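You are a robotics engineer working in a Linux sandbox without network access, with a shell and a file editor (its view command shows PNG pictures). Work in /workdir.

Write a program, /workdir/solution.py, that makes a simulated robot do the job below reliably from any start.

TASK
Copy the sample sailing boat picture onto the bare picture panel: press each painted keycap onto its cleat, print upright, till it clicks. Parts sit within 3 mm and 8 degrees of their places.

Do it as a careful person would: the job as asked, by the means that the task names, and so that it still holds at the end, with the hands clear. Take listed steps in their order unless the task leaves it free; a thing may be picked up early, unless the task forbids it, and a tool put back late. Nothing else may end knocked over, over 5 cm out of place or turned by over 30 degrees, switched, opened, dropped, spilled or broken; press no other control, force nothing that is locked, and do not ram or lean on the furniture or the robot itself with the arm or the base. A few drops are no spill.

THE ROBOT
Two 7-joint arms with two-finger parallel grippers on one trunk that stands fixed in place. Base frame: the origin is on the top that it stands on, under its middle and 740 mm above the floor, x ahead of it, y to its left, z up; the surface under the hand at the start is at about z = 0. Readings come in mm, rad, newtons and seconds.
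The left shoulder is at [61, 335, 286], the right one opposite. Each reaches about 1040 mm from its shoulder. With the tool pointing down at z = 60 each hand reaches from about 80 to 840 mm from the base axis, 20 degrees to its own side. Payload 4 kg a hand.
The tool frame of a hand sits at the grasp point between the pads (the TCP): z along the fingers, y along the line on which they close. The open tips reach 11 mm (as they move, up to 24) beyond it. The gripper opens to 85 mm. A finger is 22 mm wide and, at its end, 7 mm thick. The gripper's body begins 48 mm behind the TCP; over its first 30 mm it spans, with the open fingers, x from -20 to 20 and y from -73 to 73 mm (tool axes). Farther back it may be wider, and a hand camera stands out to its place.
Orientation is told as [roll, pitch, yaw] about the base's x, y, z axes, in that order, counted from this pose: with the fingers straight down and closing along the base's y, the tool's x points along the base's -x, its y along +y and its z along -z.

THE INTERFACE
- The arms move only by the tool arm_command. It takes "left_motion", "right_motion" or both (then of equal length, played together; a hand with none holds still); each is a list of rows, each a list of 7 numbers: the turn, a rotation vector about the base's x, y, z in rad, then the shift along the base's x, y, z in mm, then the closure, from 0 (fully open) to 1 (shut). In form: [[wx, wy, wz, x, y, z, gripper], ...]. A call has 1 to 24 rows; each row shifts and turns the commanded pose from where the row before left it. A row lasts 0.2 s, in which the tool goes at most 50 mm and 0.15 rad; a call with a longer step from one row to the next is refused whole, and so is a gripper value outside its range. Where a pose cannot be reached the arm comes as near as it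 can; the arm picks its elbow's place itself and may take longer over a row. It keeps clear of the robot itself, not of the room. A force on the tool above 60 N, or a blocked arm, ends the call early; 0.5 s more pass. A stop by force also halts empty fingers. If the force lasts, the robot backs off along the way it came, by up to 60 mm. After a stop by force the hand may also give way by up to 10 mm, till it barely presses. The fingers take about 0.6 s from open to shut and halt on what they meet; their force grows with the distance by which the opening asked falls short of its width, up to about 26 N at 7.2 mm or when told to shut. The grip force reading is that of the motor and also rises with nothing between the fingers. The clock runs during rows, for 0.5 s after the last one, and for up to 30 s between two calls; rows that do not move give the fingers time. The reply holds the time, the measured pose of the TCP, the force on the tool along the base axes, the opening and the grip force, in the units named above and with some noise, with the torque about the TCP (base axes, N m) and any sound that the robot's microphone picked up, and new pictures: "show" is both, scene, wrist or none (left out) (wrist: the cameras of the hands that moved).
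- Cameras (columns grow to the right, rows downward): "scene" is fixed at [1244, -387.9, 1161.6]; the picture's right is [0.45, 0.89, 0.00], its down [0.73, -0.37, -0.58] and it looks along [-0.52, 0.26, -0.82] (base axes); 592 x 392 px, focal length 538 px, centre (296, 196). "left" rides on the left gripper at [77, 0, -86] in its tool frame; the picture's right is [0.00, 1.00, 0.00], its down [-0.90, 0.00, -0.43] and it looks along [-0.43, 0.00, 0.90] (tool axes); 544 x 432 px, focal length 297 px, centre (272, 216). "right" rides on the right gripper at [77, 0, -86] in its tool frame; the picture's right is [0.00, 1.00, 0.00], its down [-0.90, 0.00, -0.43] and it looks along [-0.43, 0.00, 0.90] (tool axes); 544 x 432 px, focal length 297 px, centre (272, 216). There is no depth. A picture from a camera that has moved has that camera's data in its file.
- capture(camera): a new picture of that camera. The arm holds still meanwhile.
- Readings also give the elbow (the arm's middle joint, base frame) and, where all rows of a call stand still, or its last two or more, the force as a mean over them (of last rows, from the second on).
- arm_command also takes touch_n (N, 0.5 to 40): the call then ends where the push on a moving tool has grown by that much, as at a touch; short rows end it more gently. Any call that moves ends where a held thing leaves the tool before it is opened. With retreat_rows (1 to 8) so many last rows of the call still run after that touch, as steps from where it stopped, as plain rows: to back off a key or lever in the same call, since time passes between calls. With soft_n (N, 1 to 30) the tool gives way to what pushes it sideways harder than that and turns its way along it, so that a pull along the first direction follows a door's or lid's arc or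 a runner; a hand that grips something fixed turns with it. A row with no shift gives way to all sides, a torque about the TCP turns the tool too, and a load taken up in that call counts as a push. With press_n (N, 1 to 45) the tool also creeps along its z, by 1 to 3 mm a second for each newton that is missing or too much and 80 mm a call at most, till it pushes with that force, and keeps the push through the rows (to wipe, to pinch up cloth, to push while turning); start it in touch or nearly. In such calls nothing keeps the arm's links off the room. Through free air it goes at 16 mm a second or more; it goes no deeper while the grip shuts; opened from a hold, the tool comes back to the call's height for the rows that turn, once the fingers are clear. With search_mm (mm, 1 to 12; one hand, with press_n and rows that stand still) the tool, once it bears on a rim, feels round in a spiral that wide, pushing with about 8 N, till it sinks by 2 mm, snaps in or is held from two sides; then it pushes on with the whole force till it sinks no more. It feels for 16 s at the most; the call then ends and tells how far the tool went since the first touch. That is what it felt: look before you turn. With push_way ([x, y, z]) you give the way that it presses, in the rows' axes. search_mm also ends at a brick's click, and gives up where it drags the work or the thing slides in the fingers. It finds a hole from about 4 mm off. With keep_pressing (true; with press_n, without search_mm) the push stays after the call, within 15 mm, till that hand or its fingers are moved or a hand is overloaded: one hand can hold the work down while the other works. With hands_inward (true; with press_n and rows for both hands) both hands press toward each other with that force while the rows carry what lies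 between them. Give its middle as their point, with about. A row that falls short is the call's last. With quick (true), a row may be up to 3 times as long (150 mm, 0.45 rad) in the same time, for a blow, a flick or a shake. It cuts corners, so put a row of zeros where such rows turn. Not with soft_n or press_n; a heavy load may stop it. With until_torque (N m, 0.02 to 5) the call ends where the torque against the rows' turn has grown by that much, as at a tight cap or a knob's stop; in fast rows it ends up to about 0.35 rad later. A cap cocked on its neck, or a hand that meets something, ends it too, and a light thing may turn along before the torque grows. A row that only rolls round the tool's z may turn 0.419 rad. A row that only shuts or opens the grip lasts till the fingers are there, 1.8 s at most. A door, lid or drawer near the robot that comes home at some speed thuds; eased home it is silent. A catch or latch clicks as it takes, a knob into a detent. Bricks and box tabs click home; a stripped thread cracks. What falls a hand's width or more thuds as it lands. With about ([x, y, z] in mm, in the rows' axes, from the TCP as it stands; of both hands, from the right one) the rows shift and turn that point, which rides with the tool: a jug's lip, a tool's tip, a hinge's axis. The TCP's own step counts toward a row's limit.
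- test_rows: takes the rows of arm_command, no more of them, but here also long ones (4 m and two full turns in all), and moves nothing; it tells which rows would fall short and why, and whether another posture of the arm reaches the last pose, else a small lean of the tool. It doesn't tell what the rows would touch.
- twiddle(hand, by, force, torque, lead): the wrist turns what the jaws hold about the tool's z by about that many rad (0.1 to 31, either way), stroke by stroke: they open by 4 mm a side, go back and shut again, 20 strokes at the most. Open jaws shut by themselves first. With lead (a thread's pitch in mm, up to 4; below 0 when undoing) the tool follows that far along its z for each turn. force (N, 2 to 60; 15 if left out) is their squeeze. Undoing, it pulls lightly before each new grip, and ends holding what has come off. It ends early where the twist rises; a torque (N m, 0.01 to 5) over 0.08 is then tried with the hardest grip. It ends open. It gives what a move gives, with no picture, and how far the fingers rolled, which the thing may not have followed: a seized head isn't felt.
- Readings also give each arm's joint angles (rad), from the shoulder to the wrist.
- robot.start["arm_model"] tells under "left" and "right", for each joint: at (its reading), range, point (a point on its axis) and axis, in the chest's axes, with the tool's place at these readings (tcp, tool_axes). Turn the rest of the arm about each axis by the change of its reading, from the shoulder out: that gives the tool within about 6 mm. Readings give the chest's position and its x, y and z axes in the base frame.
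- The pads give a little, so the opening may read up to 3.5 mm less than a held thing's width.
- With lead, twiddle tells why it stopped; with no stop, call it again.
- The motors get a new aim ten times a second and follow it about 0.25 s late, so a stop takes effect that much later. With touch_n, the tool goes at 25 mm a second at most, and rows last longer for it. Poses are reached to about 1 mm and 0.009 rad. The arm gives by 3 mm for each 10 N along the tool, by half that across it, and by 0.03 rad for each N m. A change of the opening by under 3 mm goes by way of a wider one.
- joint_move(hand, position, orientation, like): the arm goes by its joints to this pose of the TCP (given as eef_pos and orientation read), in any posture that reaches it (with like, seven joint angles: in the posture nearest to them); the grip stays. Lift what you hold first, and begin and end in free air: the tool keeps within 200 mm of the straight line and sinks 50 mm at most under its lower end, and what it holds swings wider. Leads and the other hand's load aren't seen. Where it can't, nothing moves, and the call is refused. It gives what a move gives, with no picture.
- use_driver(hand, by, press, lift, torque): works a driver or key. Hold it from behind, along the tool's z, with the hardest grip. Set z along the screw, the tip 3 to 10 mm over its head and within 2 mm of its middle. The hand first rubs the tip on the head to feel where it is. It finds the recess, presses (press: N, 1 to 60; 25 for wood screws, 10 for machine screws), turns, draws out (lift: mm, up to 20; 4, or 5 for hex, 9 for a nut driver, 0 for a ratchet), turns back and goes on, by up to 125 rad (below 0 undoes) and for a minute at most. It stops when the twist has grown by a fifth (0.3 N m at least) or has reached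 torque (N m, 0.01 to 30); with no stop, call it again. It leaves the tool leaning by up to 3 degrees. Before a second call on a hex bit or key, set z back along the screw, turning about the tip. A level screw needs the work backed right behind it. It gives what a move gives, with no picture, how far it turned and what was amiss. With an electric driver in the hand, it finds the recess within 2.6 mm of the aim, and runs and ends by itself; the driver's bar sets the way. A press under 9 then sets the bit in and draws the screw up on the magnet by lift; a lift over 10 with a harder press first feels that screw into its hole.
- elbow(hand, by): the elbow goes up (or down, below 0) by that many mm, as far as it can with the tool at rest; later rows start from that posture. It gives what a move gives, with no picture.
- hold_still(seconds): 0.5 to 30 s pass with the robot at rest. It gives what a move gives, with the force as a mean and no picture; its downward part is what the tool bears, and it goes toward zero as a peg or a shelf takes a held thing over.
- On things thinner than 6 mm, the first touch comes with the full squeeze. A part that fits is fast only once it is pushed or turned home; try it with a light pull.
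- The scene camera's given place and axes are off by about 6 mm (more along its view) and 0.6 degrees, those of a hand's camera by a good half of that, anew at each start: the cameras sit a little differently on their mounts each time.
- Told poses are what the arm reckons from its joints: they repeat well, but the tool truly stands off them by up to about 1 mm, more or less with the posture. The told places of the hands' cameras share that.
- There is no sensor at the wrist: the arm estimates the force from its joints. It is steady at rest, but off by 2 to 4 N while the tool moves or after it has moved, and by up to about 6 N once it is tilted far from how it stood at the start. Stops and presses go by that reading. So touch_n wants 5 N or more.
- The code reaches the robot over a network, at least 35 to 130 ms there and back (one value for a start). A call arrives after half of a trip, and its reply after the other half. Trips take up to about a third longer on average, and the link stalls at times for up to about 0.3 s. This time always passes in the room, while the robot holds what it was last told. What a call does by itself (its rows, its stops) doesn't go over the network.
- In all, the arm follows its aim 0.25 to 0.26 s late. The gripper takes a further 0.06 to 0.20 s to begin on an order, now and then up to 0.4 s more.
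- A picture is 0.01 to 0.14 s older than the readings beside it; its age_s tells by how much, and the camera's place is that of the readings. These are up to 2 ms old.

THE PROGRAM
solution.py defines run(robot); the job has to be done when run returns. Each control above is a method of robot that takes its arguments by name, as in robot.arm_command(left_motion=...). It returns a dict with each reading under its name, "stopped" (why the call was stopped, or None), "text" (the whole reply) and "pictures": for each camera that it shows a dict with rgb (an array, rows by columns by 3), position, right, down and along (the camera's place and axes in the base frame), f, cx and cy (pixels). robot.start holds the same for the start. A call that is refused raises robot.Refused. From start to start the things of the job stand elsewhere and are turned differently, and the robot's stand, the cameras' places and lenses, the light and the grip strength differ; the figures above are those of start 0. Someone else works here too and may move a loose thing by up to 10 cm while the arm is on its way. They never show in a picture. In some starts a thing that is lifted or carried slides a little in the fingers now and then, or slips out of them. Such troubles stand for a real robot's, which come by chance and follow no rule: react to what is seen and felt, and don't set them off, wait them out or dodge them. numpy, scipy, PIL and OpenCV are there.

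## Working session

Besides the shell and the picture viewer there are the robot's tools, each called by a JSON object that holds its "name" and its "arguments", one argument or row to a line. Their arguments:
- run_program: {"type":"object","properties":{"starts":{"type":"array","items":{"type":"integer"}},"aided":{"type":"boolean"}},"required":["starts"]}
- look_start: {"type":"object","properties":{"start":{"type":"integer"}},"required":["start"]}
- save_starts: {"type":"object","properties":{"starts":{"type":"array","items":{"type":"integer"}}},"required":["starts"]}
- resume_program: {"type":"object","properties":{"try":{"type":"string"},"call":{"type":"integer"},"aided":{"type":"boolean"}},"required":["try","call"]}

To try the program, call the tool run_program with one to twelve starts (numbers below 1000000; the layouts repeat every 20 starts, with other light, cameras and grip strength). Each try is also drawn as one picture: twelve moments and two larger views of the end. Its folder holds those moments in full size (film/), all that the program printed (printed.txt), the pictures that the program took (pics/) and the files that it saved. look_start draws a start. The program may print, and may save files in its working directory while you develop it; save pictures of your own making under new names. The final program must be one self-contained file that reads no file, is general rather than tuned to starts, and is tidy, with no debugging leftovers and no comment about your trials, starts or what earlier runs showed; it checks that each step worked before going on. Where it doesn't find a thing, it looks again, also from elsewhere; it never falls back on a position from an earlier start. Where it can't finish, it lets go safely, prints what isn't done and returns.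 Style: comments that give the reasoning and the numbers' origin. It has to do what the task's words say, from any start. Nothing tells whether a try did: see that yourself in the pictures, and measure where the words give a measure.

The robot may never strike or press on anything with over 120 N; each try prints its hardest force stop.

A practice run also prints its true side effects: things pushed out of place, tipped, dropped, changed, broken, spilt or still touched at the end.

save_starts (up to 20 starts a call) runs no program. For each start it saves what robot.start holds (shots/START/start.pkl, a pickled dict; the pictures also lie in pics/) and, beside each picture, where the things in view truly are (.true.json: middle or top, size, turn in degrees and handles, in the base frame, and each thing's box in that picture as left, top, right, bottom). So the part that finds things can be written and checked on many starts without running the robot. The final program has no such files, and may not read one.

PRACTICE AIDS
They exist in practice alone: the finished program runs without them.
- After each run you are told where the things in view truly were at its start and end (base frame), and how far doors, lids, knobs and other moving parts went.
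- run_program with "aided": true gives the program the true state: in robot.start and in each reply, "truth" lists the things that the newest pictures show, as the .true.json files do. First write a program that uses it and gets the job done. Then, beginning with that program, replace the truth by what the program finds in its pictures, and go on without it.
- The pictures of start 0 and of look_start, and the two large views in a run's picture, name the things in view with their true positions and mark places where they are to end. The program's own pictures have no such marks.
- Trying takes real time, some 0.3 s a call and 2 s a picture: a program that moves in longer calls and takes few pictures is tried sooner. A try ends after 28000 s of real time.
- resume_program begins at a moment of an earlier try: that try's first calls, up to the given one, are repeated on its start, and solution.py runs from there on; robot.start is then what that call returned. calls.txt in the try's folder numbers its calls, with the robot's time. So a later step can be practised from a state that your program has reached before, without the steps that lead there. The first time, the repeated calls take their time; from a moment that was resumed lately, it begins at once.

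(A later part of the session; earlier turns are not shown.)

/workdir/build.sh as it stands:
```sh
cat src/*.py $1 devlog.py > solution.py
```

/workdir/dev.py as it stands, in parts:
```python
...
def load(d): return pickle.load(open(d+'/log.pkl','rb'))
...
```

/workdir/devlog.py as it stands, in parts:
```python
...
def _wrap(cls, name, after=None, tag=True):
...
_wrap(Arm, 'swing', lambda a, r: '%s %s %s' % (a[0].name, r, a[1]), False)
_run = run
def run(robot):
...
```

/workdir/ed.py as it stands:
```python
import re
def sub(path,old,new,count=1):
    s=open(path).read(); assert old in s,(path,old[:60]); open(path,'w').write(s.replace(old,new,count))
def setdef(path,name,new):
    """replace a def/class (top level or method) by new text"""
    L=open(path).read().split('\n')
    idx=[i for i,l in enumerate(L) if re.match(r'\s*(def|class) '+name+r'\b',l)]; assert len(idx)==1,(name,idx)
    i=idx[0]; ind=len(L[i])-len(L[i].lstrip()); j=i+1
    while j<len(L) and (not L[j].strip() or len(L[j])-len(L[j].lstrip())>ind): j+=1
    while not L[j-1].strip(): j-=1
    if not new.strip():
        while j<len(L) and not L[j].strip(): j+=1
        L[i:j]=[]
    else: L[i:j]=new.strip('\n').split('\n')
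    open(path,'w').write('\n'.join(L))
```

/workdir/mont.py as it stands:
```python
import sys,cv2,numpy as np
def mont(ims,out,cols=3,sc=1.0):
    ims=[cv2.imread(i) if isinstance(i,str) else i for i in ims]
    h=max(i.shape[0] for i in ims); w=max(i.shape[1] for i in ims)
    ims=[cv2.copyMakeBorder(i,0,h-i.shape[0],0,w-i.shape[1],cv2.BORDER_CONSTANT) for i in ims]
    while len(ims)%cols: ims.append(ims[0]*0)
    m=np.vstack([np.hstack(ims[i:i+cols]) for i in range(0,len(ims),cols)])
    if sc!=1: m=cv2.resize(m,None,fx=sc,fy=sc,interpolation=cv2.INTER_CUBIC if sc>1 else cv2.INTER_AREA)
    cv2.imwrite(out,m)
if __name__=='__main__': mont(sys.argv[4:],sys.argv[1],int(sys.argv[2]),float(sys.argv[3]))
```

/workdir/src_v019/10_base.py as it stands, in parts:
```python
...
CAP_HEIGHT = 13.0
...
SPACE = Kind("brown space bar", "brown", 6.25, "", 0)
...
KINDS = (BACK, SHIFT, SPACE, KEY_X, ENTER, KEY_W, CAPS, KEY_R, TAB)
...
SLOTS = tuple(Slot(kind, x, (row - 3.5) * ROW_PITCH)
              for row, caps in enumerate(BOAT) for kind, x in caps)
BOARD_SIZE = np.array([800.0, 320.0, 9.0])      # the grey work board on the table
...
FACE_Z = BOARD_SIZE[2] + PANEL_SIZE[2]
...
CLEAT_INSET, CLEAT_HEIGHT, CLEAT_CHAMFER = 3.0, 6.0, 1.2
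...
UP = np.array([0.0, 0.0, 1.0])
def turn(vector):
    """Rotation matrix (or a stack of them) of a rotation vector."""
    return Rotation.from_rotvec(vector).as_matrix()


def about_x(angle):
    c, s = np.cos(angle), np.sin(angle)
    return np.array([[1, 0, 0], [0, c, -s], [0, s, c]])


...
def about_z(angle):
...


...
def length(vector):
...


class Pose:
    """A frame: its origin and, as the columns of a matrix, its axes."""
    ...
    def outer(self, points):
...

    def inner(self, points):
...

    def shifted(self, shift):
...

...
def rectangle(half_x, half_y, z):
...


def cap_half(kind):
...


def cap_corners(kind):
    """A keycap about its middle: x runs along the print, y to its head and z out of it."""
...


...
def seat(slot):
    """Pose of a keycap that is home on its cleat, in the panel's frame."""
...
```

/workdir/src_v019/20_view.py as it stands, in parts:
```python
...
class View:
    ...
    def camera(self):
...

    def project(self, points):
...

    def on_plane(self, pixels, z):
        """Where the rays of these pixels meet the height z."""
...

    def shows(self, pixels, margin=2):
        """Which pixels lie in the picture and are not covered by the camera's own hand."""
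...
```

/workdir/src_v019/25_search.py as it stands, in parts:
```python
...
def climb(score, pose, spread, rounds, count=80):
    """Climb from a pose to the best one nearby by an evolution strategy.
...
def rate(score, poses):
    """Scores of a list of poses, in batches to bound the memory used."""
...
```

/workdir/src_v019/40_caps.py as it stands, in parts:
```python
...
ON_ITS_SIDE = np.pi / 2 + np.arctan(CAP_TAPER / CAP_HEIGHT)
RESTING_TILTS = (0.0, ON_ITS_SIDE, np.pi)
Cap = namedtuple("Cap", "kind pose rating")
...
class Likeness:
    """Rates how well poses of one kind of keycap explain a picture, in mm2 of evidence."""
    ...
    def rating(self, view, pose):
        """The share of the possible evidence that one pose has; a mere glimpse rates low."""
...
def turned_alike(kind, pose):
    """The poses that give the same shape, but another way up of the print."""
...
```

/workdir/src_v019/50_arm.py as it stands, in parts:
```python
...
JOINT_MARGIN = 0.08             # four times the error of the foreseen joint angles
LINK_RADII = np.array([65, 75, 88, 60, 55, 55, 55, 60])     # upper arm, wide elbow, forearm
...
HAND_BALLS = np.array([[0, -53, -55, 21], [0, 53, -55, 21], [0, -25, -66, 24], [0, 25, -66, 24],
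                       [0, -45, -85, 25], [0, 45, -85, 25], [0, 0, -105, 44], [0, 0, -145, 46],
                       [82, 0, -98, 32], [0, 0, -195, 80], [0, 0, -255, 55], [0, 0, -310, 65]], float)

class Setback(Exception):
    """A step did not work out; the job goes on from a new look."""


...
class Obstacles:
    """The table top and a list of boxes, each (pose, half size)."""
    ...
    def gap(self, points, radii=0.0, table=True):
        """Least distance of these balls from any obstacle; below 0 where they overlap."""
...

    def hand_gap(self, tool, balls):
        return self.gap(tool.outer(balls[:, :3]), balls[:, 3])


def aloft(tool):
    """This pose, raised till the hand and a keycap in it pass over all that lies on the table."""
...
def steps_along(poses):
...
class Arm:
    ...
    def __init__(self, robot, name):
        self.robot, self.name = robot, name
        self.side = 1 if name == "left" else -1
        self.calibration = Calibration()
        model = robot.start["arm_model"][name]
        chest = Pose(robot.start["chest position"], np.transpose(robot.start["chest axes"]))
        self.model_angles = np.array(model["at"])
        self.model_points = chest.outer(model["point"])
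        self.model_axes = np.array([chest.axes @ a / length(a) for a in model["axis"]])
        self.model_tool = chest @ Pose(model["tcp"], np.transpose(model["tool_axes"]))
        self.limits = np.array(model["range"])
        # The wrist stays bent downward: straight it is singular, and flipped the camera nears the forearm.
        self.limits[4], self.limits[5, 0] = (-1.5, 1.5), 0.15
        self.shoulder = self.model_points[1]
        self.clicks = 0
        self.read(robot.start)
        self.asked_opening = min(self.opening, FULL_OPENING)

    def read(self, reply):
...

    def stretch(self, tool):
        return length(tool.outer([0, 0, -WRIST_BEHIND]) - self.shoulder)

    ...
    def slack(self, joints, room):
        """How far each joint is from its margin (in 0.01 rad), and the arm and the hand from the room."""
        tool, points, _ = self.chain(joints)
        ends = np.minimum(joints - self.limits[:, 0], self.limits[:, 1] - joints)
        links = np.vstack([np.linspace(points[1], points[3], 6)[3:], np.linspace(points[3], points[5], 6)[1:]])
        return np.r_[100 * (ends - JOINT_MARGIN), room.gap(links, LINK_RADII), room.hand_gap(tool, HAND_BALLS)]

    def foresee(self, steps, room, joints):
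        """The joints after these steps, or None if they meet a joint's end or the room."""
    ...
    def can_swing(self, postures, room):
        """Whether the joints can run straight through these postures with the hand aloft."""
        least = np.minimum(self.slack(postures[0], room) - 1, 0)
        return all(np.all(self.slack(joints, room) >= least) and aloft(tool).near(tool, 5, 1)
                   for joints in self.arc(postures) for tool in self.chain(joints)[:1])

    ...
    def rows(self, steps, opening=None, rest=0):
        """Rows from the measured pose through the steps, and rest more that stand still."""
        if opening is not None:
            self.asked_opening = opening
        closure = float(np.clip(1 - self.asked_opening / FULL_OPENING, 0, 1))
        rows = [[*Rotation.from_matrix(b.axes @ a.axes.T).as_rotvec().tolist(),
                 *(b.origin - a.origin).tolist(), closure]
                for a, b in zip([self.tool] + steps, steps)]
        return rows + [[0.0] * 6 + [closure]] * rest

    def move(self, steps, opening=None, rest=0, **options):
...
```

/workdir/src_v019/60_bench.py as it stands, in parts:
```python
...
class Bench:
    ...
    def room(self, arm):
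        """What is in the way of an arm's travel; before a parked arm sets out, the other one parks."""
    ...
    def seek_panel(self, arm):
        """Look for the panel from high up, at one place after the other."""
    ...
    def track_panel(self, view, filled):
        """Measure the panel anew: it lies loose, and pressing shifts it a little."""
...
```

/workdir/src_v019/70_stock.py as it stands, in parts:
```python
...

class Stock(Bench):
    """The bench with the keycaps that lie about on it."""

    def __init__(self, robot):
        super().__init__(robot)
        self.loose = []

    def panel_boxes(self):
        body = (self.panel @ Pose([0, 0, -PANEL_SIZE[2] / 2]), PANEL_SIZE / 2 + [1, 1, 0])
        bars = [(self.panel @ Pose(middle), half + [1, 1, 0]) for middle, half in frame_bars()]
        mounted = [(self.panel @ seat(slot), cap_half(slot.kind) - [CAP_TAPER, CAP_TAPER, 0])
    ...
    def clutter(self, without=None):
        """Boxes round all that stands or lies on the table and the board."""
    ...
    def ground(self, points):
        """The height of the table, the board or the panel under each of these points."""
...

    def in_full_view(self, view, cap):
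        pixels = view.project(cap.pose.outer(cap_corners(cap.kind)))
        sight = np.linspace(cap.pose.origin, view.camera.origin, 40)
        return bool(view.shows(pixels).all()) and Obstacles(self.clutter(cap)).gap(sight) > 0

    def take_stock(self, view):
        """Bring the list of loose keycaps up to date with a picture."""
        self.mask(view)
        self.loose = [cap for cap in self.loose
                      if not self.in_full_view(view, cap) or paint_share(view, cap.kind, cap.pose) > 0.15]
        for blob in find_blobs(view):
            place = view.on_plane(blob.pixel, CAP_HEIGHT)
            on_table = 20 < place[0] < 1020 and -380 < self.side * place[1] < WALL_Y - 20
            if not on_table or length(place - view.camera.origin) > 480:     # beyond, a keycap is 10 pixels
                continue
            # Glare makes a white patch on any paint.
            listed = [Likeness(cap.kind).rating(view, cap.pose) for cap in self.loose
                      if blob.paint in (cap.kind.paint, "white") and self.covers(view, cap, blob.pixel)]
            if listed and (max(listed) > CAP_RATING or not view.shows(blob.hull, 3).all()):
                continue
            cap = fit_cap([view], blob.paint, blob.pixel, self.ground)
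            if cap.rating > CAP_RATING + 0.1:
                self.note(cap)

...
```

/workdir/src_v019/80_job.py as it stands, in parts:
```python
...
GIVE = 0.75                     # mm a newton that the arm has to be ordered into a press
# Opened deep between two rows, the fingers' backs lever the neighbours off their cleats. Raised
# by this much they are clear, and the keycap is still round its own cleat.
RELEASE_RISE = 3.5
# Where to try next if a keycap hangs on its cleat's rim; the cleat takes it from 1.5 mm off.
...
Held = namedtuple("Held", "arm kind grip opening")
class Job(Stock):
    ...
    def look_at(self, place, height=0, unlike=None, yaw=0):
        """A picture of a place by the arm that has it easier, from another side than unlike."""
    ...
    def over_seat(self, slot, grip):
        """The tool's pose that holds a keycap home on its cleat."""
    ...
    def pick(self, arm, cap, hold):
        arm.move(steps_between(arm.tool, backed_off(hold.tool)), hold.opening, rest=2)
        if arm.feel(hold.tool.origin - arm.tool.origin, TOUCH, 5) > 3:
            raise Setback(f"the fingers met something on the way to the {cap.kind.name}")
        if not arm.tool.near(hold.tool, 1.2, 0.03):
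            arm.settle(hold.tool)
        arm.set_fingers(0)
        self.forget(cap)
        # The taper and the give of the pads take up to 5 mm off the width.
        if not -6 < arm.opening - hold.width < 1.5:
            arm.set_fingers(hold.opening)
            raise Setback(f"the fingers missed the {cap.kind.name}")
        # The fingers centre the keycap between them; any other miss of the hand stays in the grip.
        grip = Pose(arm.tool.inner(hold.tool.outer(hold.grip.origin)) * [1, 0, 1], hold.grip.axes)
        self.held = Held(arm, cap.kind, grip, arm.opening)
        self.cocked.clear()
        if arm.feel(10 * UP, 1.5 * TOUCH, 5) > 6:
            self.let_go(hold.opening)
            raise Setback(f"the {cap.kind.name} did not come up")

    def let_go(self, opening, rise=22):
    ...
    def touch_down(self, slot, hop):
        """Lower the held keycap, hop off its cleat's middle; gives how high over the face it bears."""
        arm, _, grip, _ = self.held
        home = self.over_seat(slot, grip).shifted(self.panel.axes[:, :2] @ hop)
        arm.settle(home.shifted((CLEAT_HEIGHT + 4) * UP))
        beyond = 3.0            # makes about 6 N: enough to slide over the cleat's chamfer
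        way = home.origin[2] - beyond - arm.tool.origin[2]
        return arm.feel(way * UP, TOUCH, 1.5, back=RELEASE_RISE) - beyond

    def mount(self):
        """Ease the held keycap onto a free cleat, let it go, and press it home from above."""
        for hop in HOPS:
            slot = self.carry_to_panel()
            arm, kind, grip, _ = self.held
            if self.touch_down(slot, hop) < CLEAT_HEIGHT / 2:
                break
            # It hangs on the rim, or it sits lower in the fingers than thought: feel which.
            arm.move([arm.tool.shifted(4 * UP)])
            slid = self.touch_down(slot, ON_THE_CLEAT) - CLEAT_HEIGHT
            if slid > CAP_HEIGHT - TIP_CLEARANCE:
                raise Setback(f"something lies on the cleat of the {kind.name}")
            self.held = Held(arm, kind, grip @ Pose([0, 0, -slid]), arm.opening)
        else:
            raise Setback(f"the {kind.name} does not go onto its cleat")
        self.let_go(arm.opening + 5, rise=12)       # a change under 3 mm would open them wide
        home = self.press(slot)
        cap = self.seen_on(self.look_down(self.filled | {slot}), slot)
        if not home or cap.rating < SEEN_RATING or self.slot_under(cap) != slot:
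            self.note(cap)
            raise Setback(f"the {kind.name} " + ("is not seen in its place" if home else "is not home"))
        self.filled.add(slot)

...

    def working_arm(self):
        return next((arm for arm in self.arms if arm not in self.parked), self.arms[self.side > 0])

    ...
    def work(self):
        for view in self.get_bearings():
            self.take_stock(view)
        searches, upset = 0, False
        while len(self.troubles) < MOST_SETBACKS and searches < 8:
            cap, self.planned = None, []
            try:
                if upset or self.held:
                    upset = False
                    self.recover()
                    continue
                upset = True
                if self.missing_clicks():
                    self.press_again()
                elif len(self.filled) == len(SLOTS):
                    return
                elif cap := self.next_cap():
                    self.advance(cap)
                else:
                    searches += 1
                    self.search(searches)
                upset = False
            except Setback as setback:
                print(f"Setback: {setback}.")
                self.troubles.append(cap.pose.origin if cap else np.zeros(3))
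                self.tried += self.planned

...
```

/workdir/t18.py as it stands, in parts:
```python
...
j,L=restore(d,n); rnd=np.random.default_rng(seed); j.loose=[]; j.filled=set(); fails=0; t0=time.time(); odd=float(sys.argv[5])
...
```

```bash
cd /workdir && cat > e1.py <<'EOF'
from ed import *
P='src/40_caps.py'
setdef(P,'resting','''
def resting(kind, view, pixel, ground, axes):
    """The pose in which a keycap, turned so and seen at this pixel, touches level ground."""
    return Pose(view.on_plane(pixel, ground - np.min(cap_corners(kind) @ axes[2])), axes)


def leaning(kind, view, pose, ground):
    """Poses that look like this one but have tipped off an edge nearby, less and more steeply."""
    angles = np.radians(np.arange(0, 360, 5))
    ring = (length(cap_half(kind)) + 3) * np.c_[np.cos(angles), np.sin(angles), 0 * angles]
    heights = ground(pose.origin + ring)
    if np.ptp(heights) == 0:
        return []
    uphill = heights @ ring / length(heights @ ring)
    extent = np.ptp(pose.outer(cap_corners(kind)) @ uphill)
    slopes = np.arcsin(np.minimum(np.ptp(heights) / extent / np.array([0.95, 0.6]), 0.75))
    return [resting(kind, view, view.project(pose.origin), heights.min(),
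                    turn(slope * np.cross(uphill, UP)) @ pose.axes) for slope in slopes]
''')
setdef(P,'fit_cap','''
def fit_cap(views, paint, pixel, ground):
    """The keycap that best explains a patch in the first view; ground gives heights under points."""
    def best(results):
        return max(results, key=lambda result: result[1])

    def judged(kind, pose, value):
        """Unlikely poses count for less: overturned ones, and those that topple or cut into an edge."""
        corners = pose.outer(cap_corners(kind) * (1 - 3 / cap_half(kind)))
        lowest = pose.outer(cap_corners(kind))[:, 2].min()
        under = ground(pose.origin + rectangle(3, 3, 0)).max()
        sound = under > lowest - 1 and ground(corners).max() < lowest + 1
        return pose, value - (0.2 * (not sound) + 0.06 * (pose.tilt > 1)) * abs(value), kind

    def slide(kind, pose):
        reach = 1.0 + 0.06 * cap_half(kind)[0]
        return climb(Likeness(kind).score(views, patterns=False), pose, [reach, reach, 0, 0, 0, 0.08], 8, 40)

    def read_print(kind, pose, spread):
        score = Likeness(kind).score(views)
        pose, _ = best(climb(score, guess, spread, 4, 30) for guess in turned_alike(kind, pose))
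        return climb(score, pose, spread, 7, 40)

    view, levels = views[0], (0, BOARD_SIZE[2], FACE_Z)
    levels = [z for z in levels
              if z in ground(view.on_plane(pixel, z + CAP_HEIGHT / 2) + rectangle(15, 15, 0))] or levels
    rough = []
    for kind, tilt, z in itertools.product([kind for kind in KINDS if kind.paint == paint], RESTING_TILTS, levels):
        # On its side, a keycap looks much alike after a half or a quarter turn, but is not.
        count = len(turned_alike(kind, Pose(UP))) if tilt == ON_ITS_SIDE else 1
        guesses = [resting(kind, view, pixel, z, about_z(yaw) @ about_x(tilt)).shifted([dx, dy, 0])
                   for dx, dy in ((0, 0), (3, 0), (-3, 0), (0, 3), (0, -3))
                   for yaw in np.radians(np.arange(0, 180, 10))]
        guess = guesses[np.argmax(rate(Likeness(kind).score(views, patterns=False), guesses))]
        rough += [judged(kind, *slide(kind, Pose(guess.origin, about_z(2 * np.pi * k / count) @ guess.axes)))
                  for k in range(count)]
    rough.sort(key=lambda result: -result[1])
    upright = [result for result in rough if result[0].tilt < 1][:2]
    overturned = [result for result in rough if result[0].tilt > 1][:4]
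    results = [judged(kind, *read_print(kind, pose, [0.5, 0.5, 0, 0, 0, 0.03]))
               for pose, _, kind in upright + overturned]
    if len(views) > 1:
        # Two views also tell a keycap that leans on something.
        starts = [(kind, pose, 0.25) for pose, _, kind in upright + overturned[:1]]
        starts += [(kind, slide(kind, tipped)[0], 0.1) for pose, _, kind in upright[:1] + overturned[:1]
                   for tipped in leaning(kind, view, pose, ground)]
        for kind, start, angle in starts:
            spread = angle * np.r_[6, 6, 10, np.array([1, 1, 0.4]) * min(1, 20 / cap_half(kind)[0])]
            pose, _ = climb(Likeness(kind).score(views, patterns=False), start, spread, 12, 60)
            pose, value = read_print(kind, pose, [0.4, 0.4, 0.5, 0.04, 0.04, 0.02])
            corners = pose.outer(cap_corners(kind))
            beneath = ground(corners)
            # It has to bear on something: on the panel, that may be a cleat or another keycap.
            # And as more freedom always fits a little better, it has to win by a margin.
            if -3 < np.min(corners[:, 2] - beneath) < 3 + CAP_HEIGHT * (beneath.max() == FACE_Z):
                results.append((pose, value - (0.08 + 0.06 * (pose.tilt > 1)) * abs(value), kind))
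    pose, _, kind = best(results)
    return Cap(kind, pose, min(Likeness(kind).rating(view, pose) for view in views))
''')
EOF
python e1.py; python t23.py
```

```text
('019_start1', 271) brown space bar [-0.3  0.1  2.5] tilt 6/7 dyaw -0 r 0.64
('019_start15', 393) white W [-0.6 -0.4 -0.5] tilt 0/0 dyaw 0 r 0.38
('019_start3', 409) brown X [ 0.2  1.1 -0.5] tilt 180/180 dyaw 0 r 0.37
('019_start3', 410) brown X [ 0.4  1.5 -0.5] tilt 180/180 dyaw 0 r 0.37
('019_start3', 428) brown X [-0.1  0.4 -0.3] tilt 100/100 dyaw 0 r 0.30
('019_start8', 457) blue Back [-1.3  2.   0.9] tilt 1/0 dyaw 1 r 0.76
67 [0.67 0.66 0.53] 1.4 s each
```

```bash
cd /workdir && cat > t24.py <<'EOF'
# geometry at release on the panel
exec(open('dev.py').read())
R=[]
for d in sorted(glob.glob(sys.argv[1])):
    L=load(d); S=pickle.load(open(d+'/state.pkl','rb'))
    for i,(t,n,kw,r,dt) in enumerate(L):
        if t!='mount' or n!='arm_command': continue
        h='left' if 'left_motion' in kw else 'right'
        if not(kw[h+'_motion'][0][6]<.9 and L[i-1][2].get(h+'_motion',[[0]*7])[0][6]==1): continue
        st=[s for s in S if s['n']<=i][-1]; P=Pose(*st['panel']); q=P.inner(L[i-1][3][h+'_eef_pos']); q2=P.inner(r[h+'_eef_pos'])
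        s=min(SLOTS,key=lambda s:abs(s.x-q[0])+abs(s.y-q[1]))
        nb=[np.sign(o.y-s.y) for o in (SLOTS[k] for k in st['filled']) if abs(abs(o.y-s.y)-29)<1 and abs(o.x-q[0])<cap_half(o.kind)[0]+11]
        if nb: R.append((round(q[2]+31,1),round(max(k*(q[1]-s.y) for k in nb),1),round(max(k*(q2[1]-s.y) for k in nb),1),L[i-1][3][h+'_opening'],r[h+'_opening'],round(r['clock']-L[i-1][3]['clock'],1),r.get('heard') or L[i+1][3].get('heard'),d[5:],i))
R.sort(key=lambda r:r[0]-1.3*r[1]); print(len(R))
for r in R[:14]+[r for r in R[14:] if r[6]]: print(*r)
print(np.percentile([r[:6] for r in R],[5,50,95],axis=0))
EOF
python t24.py 'runs/019*'
```

```text
63
61.3 0.7 0.5 16.1 21.1 1.2 None 019_start15 235
61.4 0.5 0.5 18.1 23.2 1.4 pop, pop 019_start1 280
61.9 0.6 -0.4 16.3 21.1 1.4 pop 019_start15 272
61.4 0.2 0.2 16.1 20.9 1.4 None 019_start15 139
62.2 0.6 0.3 16.3 21.6 1.3 None 019_start8 364
63.3 1.3 0.2 16.1 20.9 1.1 None 019_start15 447
62.8 0.9 0.4 16.6 21.2 1.1 None 019_start3 168
61.9 0.2 0.2 16.3 21.2 1.4 None 019_start8 444
62.0 -0.0 -0.0 16.3 21.6 1.2 None 019_start8 80
62.3 0.2 0.0 16.0 21.2 1.5 pop 019_start8 402
62.1 0.0 0.1 16.3 21.6 1.4 None 019_start15 252
62.1 0.0 0.1 16.8 22.0 1.5 None 019_start7 455
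62.9 0.6 1.0 16.8 21.5 1.6 None 019_start7 227
62.4 0.2 0.2 16.8 21.6 1.4 None 019_start1 217
[[61.9  -0.79 -0.4  15.51 20.5   1.1 ]
 [63.2   0.2   0.2  16.3  21.2   1.3 ]
 [65.24  0.8   0.69 16.8  22.    1.59]]
```

```bash
cd /workdir && cat > e2.py <<'EOF'
from ed import *
import re
P='src/40_caps.py'
sub(P,'''            if -3 < np.min(corners[:, 2] - beneath) < 3 + CAP_HEIGHT * (beneath.max() == FACE_Z):
                results.append((pose, value - (0.08 + 0.06 * (pose.tilt > 1)) * abs(value), kind))
    pose, _, kind = best(results)
    return Cap(kind, pose, min(Likeness(kind).rating(view, pose) for view in views))
''','''            gap, on_panel = np.min(corners[:, 2] - beneath), beneath.max() == FACE_Z
            if -3 < gap < 4 + CAP_HEIGHT * on_panel:
                results.append((pose if on_panel else pose.shifted(-0.7 * gap * UP),
                                value - (0.08 + 0.06 * (pose.tilt > 1)) * abs(value), kind))
    pose, _, kind = best(results)
    # Glare may spoil one view, but each has to show the keycap.
    ratings = [Likeness(kind).rating(view, pose) for view in views]
    return Cap(kind, pose, min(np.mean(ratings), 1.6 * min(ratings)))
''')
P='src/50_arm.py'
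setdef(P,'aloft','')
sub(P,'''        self.clicks = 0
''','''        self.clicks = 0
        self.load = NO_LOAD
''')
sub(P,'''

class Setback''','''# Balls round the fingertips, shut and open.
TIP_BALLS = np.array([[0, 0, 18, 22], [0, 48, 3, 14], [0, -48, 3, 14]], float)
NO_LOAD = np.zeros((0, 4))


class Setback''')
sub(P,'''    def stretch(self, tool):''','''    def aloft(self, tool):
        """This pose, raised till the hand and its load pass over all that lies on the table."""
        balls = np.vstack([HAND_BALLS, TIP_BALLS, self.load])
        lowest = np.min(tool.outer(balls[:, :3])[:, 2] - balls[:, 3])
        return tool.shifted(UP * max(0, FACE_Z + CAP_HEIGHT + 10 - lowest))

    def stretch(self, tool):''')
sub(P,'''        return np.r_[100 * (ends - JOINT_MARGIN), room.gap(links, LINK_RADII), room.hand_gap(tool, HAND_BALLS)]''',
'''        return np.r_[100 * (ends - JOINT_MARGIN), room.gap(links, LINK_RADII),
                     room.hand_gap(tool, HAND_BALLS),
                     room.hand_gap(tool, np.vstack([TIP_BALLS[:1], self.load]), table=False)]''')
sub(P,'''    def hand_gap(self, tool, balls):
        return self.gap(tool.outer(balls[:, :3]), balls[:, 3])''','''    def hand_gap(self, tool, balls, table=True):
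        return self.gap(tool.outer(balls[:, :3]), balls[:, 3], table)''')
sub(P,'and aloft(tool).near','and self.aloft(tool).near')
sub(P,'''            self.asked_opening = opening
        closure''','''            self.asked_opening, self.load = opening, NO_LOAD
        closure''')
for P in ('src/60_bench.py','src/80_job.py'):
    s=open(P).read(); s=re.sub(r'(?<![\w.])aloft\(','arm.aloft(',s); open(P,'w').write(s)
P='src/80_job.py'
sub(P,'''        self.held = Held(arm, cap.kind, grip, arm.opening)
        self.cocked''','''        self.held = Held(arm, cap.kind, grip, arm.opening)
        arm.load = np.c_[grip.outer(cap_corners(cap.kind)), np.full(8, 6.0)]    # it may slide so far
        self.cocked''')
sub(P,'''# Opened deep between two rows, the fingers' backs lever the neighbours off their cleats. Raised
# by this much they are clear, and the keycap is still round its own cleat.
RELEASE_RISE = 3.5''','''# Opened deep between two rows, the fingers' backs lever the neighbours off their cleats. With the
# keycap so far over the face they are clear, and it is still round its own cleat.
RELEASE_HEIGHT = CLEAT_HEIGHT - 1''')
sub(P,', 1.5, back=RELEASE_RISE) - beyond',', 1.5) - beyond')
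sub(P,'arm.tool.shifted(4 * UP)])\n            slid','arm.tool.shifted(7 * UP)])\n            slid')
sub(P,'''        self.let_go(arm.opening + 5, rise=12) ''','''        rise = self.over_seat(slot, grip).origin[2] + RELEASE_HEIGHT - arm.tool.origin[2]
        arm.move([arm.tool.shifted(rise * UP)])
        self.let_go(arm.opening + 5, rise=12) ''')
EOF
python e2.py; grep -n "aloft" src/*.py | cut -c1-150; python lint.py; python t23.py
```

```text
src/50_arm.py:138:    def aloft(self, tool):
src/50_arm.py:192:        """Whether the joints can run straight through these postures with the hand aloft."""
src/50_arm.py:194:        return all(np.all(self.slack(joints, room) >= least) and self.aloft(tool).near(tool, 5, 1)
src/60_bench.py:54:        """Joints that hold the hand aloft over a goal and can go on to it and beyond; or None."""
src/60_bench.py:56:        poses = [arm.aloft(goal), goal, *then]
src/60_bench.py:80:            steps = steps_along([arm.tool, arm.aloft(arm.tool), arm.aloft(goal), goal])
src/60_bench.py:90:            curve = [arm.aloft(arm.chain(joints)[0]) for joints in arm.arc([arm.joints, *route])]
src/60_bench.py:91:            steps = steps_along([arm.tool, arm.aloft(arm.tool), *curve, goal])
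src/60_bench.py:98:        room, height = self.room(arm), arm.aloft(arm.tool).origin[2]
src/80_job.py:120:            if self.posture(arm, backed_off(hold.tool), [hold.tool, arm.aloft(hold.tool)]) is None:
src/80_job.py:149:                    views.append(self.look_from(arm, [ready], [hold.tool, arm.aloft(hold.tool)]))
src/80_job.py:320:        arm.move(steps_between(arm.tool, arm.aloft(arm.tool), shift=15))
undefined []
attr undefined ['EDGE_STEPS', 'PRINT_WORTH', 'EDGE_WORTH']
once only ['__matmul__']
long lines 10 max 117
('019_start8', 457) blue Back [-1.3  2.   0.1] tilt 1/0 dyaw 1 r 0.70
67 [0.67 0.71 0.3 ] 1.0 s each
```

```bash
cd /workdir && cat > e3.py <<'EOF'
from ed import *
P='src/80_job.py'
sub(P,'''    def working_arm(self):''','''    def looks_whole(self):
        """A last look at the whole picture; a slot that does not show its paint is free again."""
        view = self.look_at(self.panel.origin, height=130)
        if not self.track_panel(view, self.filled):
            self.seek_panel(self.working_arm())
            raise Setback("the panel is not where it was")
        for slot in SLOTS:
            pose = self.panel @ seat(slot)
            if view.shows(view.project(pose.origin), 6) and paint_share(view, slot.kind, pose) < PAINT_SHARE:
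                self.filled.remove(slot)
                raise Setback(f"the {slot.kind.name} is not seen in its place")
        return True

    def working_arm(self):''')
sub(P,'''                elif len(self.filled) == len(SLOTS):
                    return''','''                elif len(self.filled) == len(SLOTS):
                    self.check_picture()
                    return''')
sub(P,'def looks_whole','def check_picture')
sub(P,'''is not seen in its place")
        return True
''','''is not seen in its place")
''')
P='src/70_stock.py'
sub(P,'''

class Stock''','''PAINT_SHARE = 0.15              # of a keycap that is there, half or more shows its paint


class Stock''')
sub(P,'''        self.loose = [cap for cap in self.loose
                      if not self.in_full_view(view, cap) or paint_share(view, cap.kind, cap.pose) > 0.15]
''','''        self.loose = [cap for cap in self.loose if not self.is_gone(view, cap)]
''')
setdef(P,'in_full_view','''
    def is_gone(self, view, cap):
        """Whether a listed keycap is not to be seen where it should be, or is one of those mounted."""
        if any(length(self.panel.inner(cap.pose.origin) - seat(slot).origin) < 6 for slot in self.filled):
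            return True
        pixels = view.project(cap.pose.outer(cap_corners(cap.kind)))
        sight = np.linspace(cap.pose.origin, view.camera.origin, 40)
        return (view.shows(pixels).all() and Obstacles(self.clutter(cap)).gap(sight) > 0
                and paint_share(view, cap.kind, cap.pose) < PAINT_SHARE)
''')
sub('devlog.py',"_run = run","""_wrap(Job, 'check_picture', lambda a, r: 'shares %s' % (100 * np.sort(SH[-19:])[:5]))
SH = []
_ps = paint_share
def paint_share(*a): SH.append(_ps(*a)); return SH[-1]
_run = run""")
EOF
python e3.py; python lint.py; sh build.sh; grep -n "def shows" -A12 src/20_view.py; cat t18.py; python t18.py runs/019_start8 80 1 60 0 | tail -5
```

```text
undefined []
attr undefined ['EDGE_STEPS', 'PRINT_WORTH', 'EDGE_WORTH']
once only ['__matmul__']
long lines 10 max 117
57:    def shows(self, pixels, margin=2):
58-        """Which pixels lie in the picture and are not covered by the camera's own hand."""
59-        u, v = pixels[..., 0], pixels[..., 1]
60-        height, width = self.rgb.shape[:2]
61-        inside = (u > margin) & (u < width - 1 - margin) & (v > margin) & (v < height - 5 - margin)
62-        if self.opening is None:
63-            return inside
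64-        between = self.focal * (self.opening / 2 - 1) / FINGER_DEPTH - margin
65-        middle = self.centre[0] - self.focal * self.mount[0] / FINGER_DEPTH
66-        top = FINGER_ROW - self.focal * self.mount[1] / FINGER_DEPTH - margin
67-        aside = np.abs(u - middle)
68-        # Outward of each finger its linkage falls away at about 30 degrees.
69-        return inside & np.where(aside < between, v < PALM_ROW - margin,
# routing stress test on the kinematic stand-in
exec(open('dev.py').read())
d,n,seed,N=sys.argv[1],int(sys.argv[2]),int(sys.argv[3]),int(sys.argv[4])
j,L=restore(d,n); rnd=np.random.default_rng(seed); j.loose=[]; j.filled=set(); fails=0; t0=time.time(); odd=float(sys.argv[5])
j.parked=set(); [j.park(a) for a in sorted(j.arms,key=lambda a:-a.tool.origin[2])]
for it in range(N):
    while 1:
        kind=KINDS[rnd.integers(9)]; p=np.array([rnd.uniform(160,880),j.side*rnd.uniform(-265,215),0]); tilt=RESTING_TILTS[rnd.choice(3,p=[1-odd,odd*.7,odd*.3])]
        if kind==SPACE and len(sys.argv)<7: tilt=0
        c=Cap(kind,resting(kind,p,j.ground(p),rnd.uniform(-3.2,3.2),tilt),.8); j.loose=[]
        if Obstacles(j.clutter()).gap(c.pose.outer(Likeness(kind).skin),table=False)>18 and j.is_level(p,cap_half(kind)[0]): break
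    j.loose=[c]; st='look'
    try:
        v=j.look_at(c.pose.origin); st='look2'
        if it%2: j.look_at(c.pose.origin,unlike=v)
        st='plan'; arm,h,direct=j.plan(c); st='ready'
        j.look_from(arm,[backed_off(h.tool)],[h.tool,aloft(h.tool)]); arm.move(steps_along([arm.tool,h.tool,h.tool.shifted(10*UP)])); j.loose=[]
        if direct:
            st='mount'; arm.move(j.way_to(arm,[q.shifted(25*UP) for q in j.mounting_poses(arm,kind,h.grip)]))
        else:
            st='set'; arm.move(j.way_to(arm,(q.shifted(12*UP) for q in j.set_down_poses(arm,kind,h.grip)))); st='look3'; j.look_at(arm.tool.outer(h.grip.origin))
    except Setback as e:
        fails+=1; a=j.working_arm(); print(it,st,e,kind.name,p.round(),round(np.degrees(c.pose.yaw)),round(np.degrees(tilt)),a.name,a.tool.origin.round(),a.joints.round(1),flush=True)
print('fails',fails,'of',N,'swings',j.robot.swings,'sim %.0f s a cap'%(j.robot.t/N),'cpu %.1f'%((time.time()-t0)/N))Traceback (most recent call last):
  File "/workdir/t18.py", line 10, in <module>
    c=Cap(kind,resting(kind,p,j.ground(p),rnd.uniform(-3.2,3.2),tilt),.8); j.loose=[]
               ~~~~~~~^^^^^^^^^^^^^^^^^^^^^^^^^^^^^^^^^^^^^^^^^^^^^^^
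  File "<string>", line 693, in resting
AttributeError: 'numpy.ndarray' object has no attribute 'on_plane'
```

```bash
cd /workdir && python - <<'EOF'
from ed import *
sub('t18.py','c=Cap(kind,resting(kind,p,j.ground(p),rnd.uniform(-3.2,3.2),tilt),.8)','A=about_z(rnd.uniform(-3.2,3.2))@about_x(tilt); c=Cap(kind,Pose(p+UP*(j.ground(p)-np.min(cap_corners(kind)@A[2])),A),.8)')
sub('t18.py','[h.tool,aloft(h.tool)]); arm.move(steps_along([arm.tool,h.tool,h.tool.shifted(10*UP)]))','[h.tool,arm.aloft(h.tool)]); arm.move(steps_along([arm.tool,h.tool,h.tool.shifted(10*UP)])); arm.load=np.c_[h.grip.outer(cap_corners(kind)),np.full(8,6.)]')
sub('t18.py','kind=KINDS[rnd.integers(9)]','kind=(KINDS+(SPACE,)*4)[rnd.integers(13)]')
EOF
(python t18.py runs/019_start8 80 1 150 0.1 | tail -8) & python t18.py runs/019_start0 80 2 150 0.1 | tail -8; wait
```

```text
fails 0 of 150 swings 41 sim 20 s a cap cpu 0.5
137 ready no way for the right arm white Enter [173. 187.   0.] -54 0 right [173. 205.  76.] [ 1.1  0.9 -0.6  1.4  0.5  1.   3. ]
fails 1 of 150 swings 39 sim 20 s a cap cpu 0.5
```

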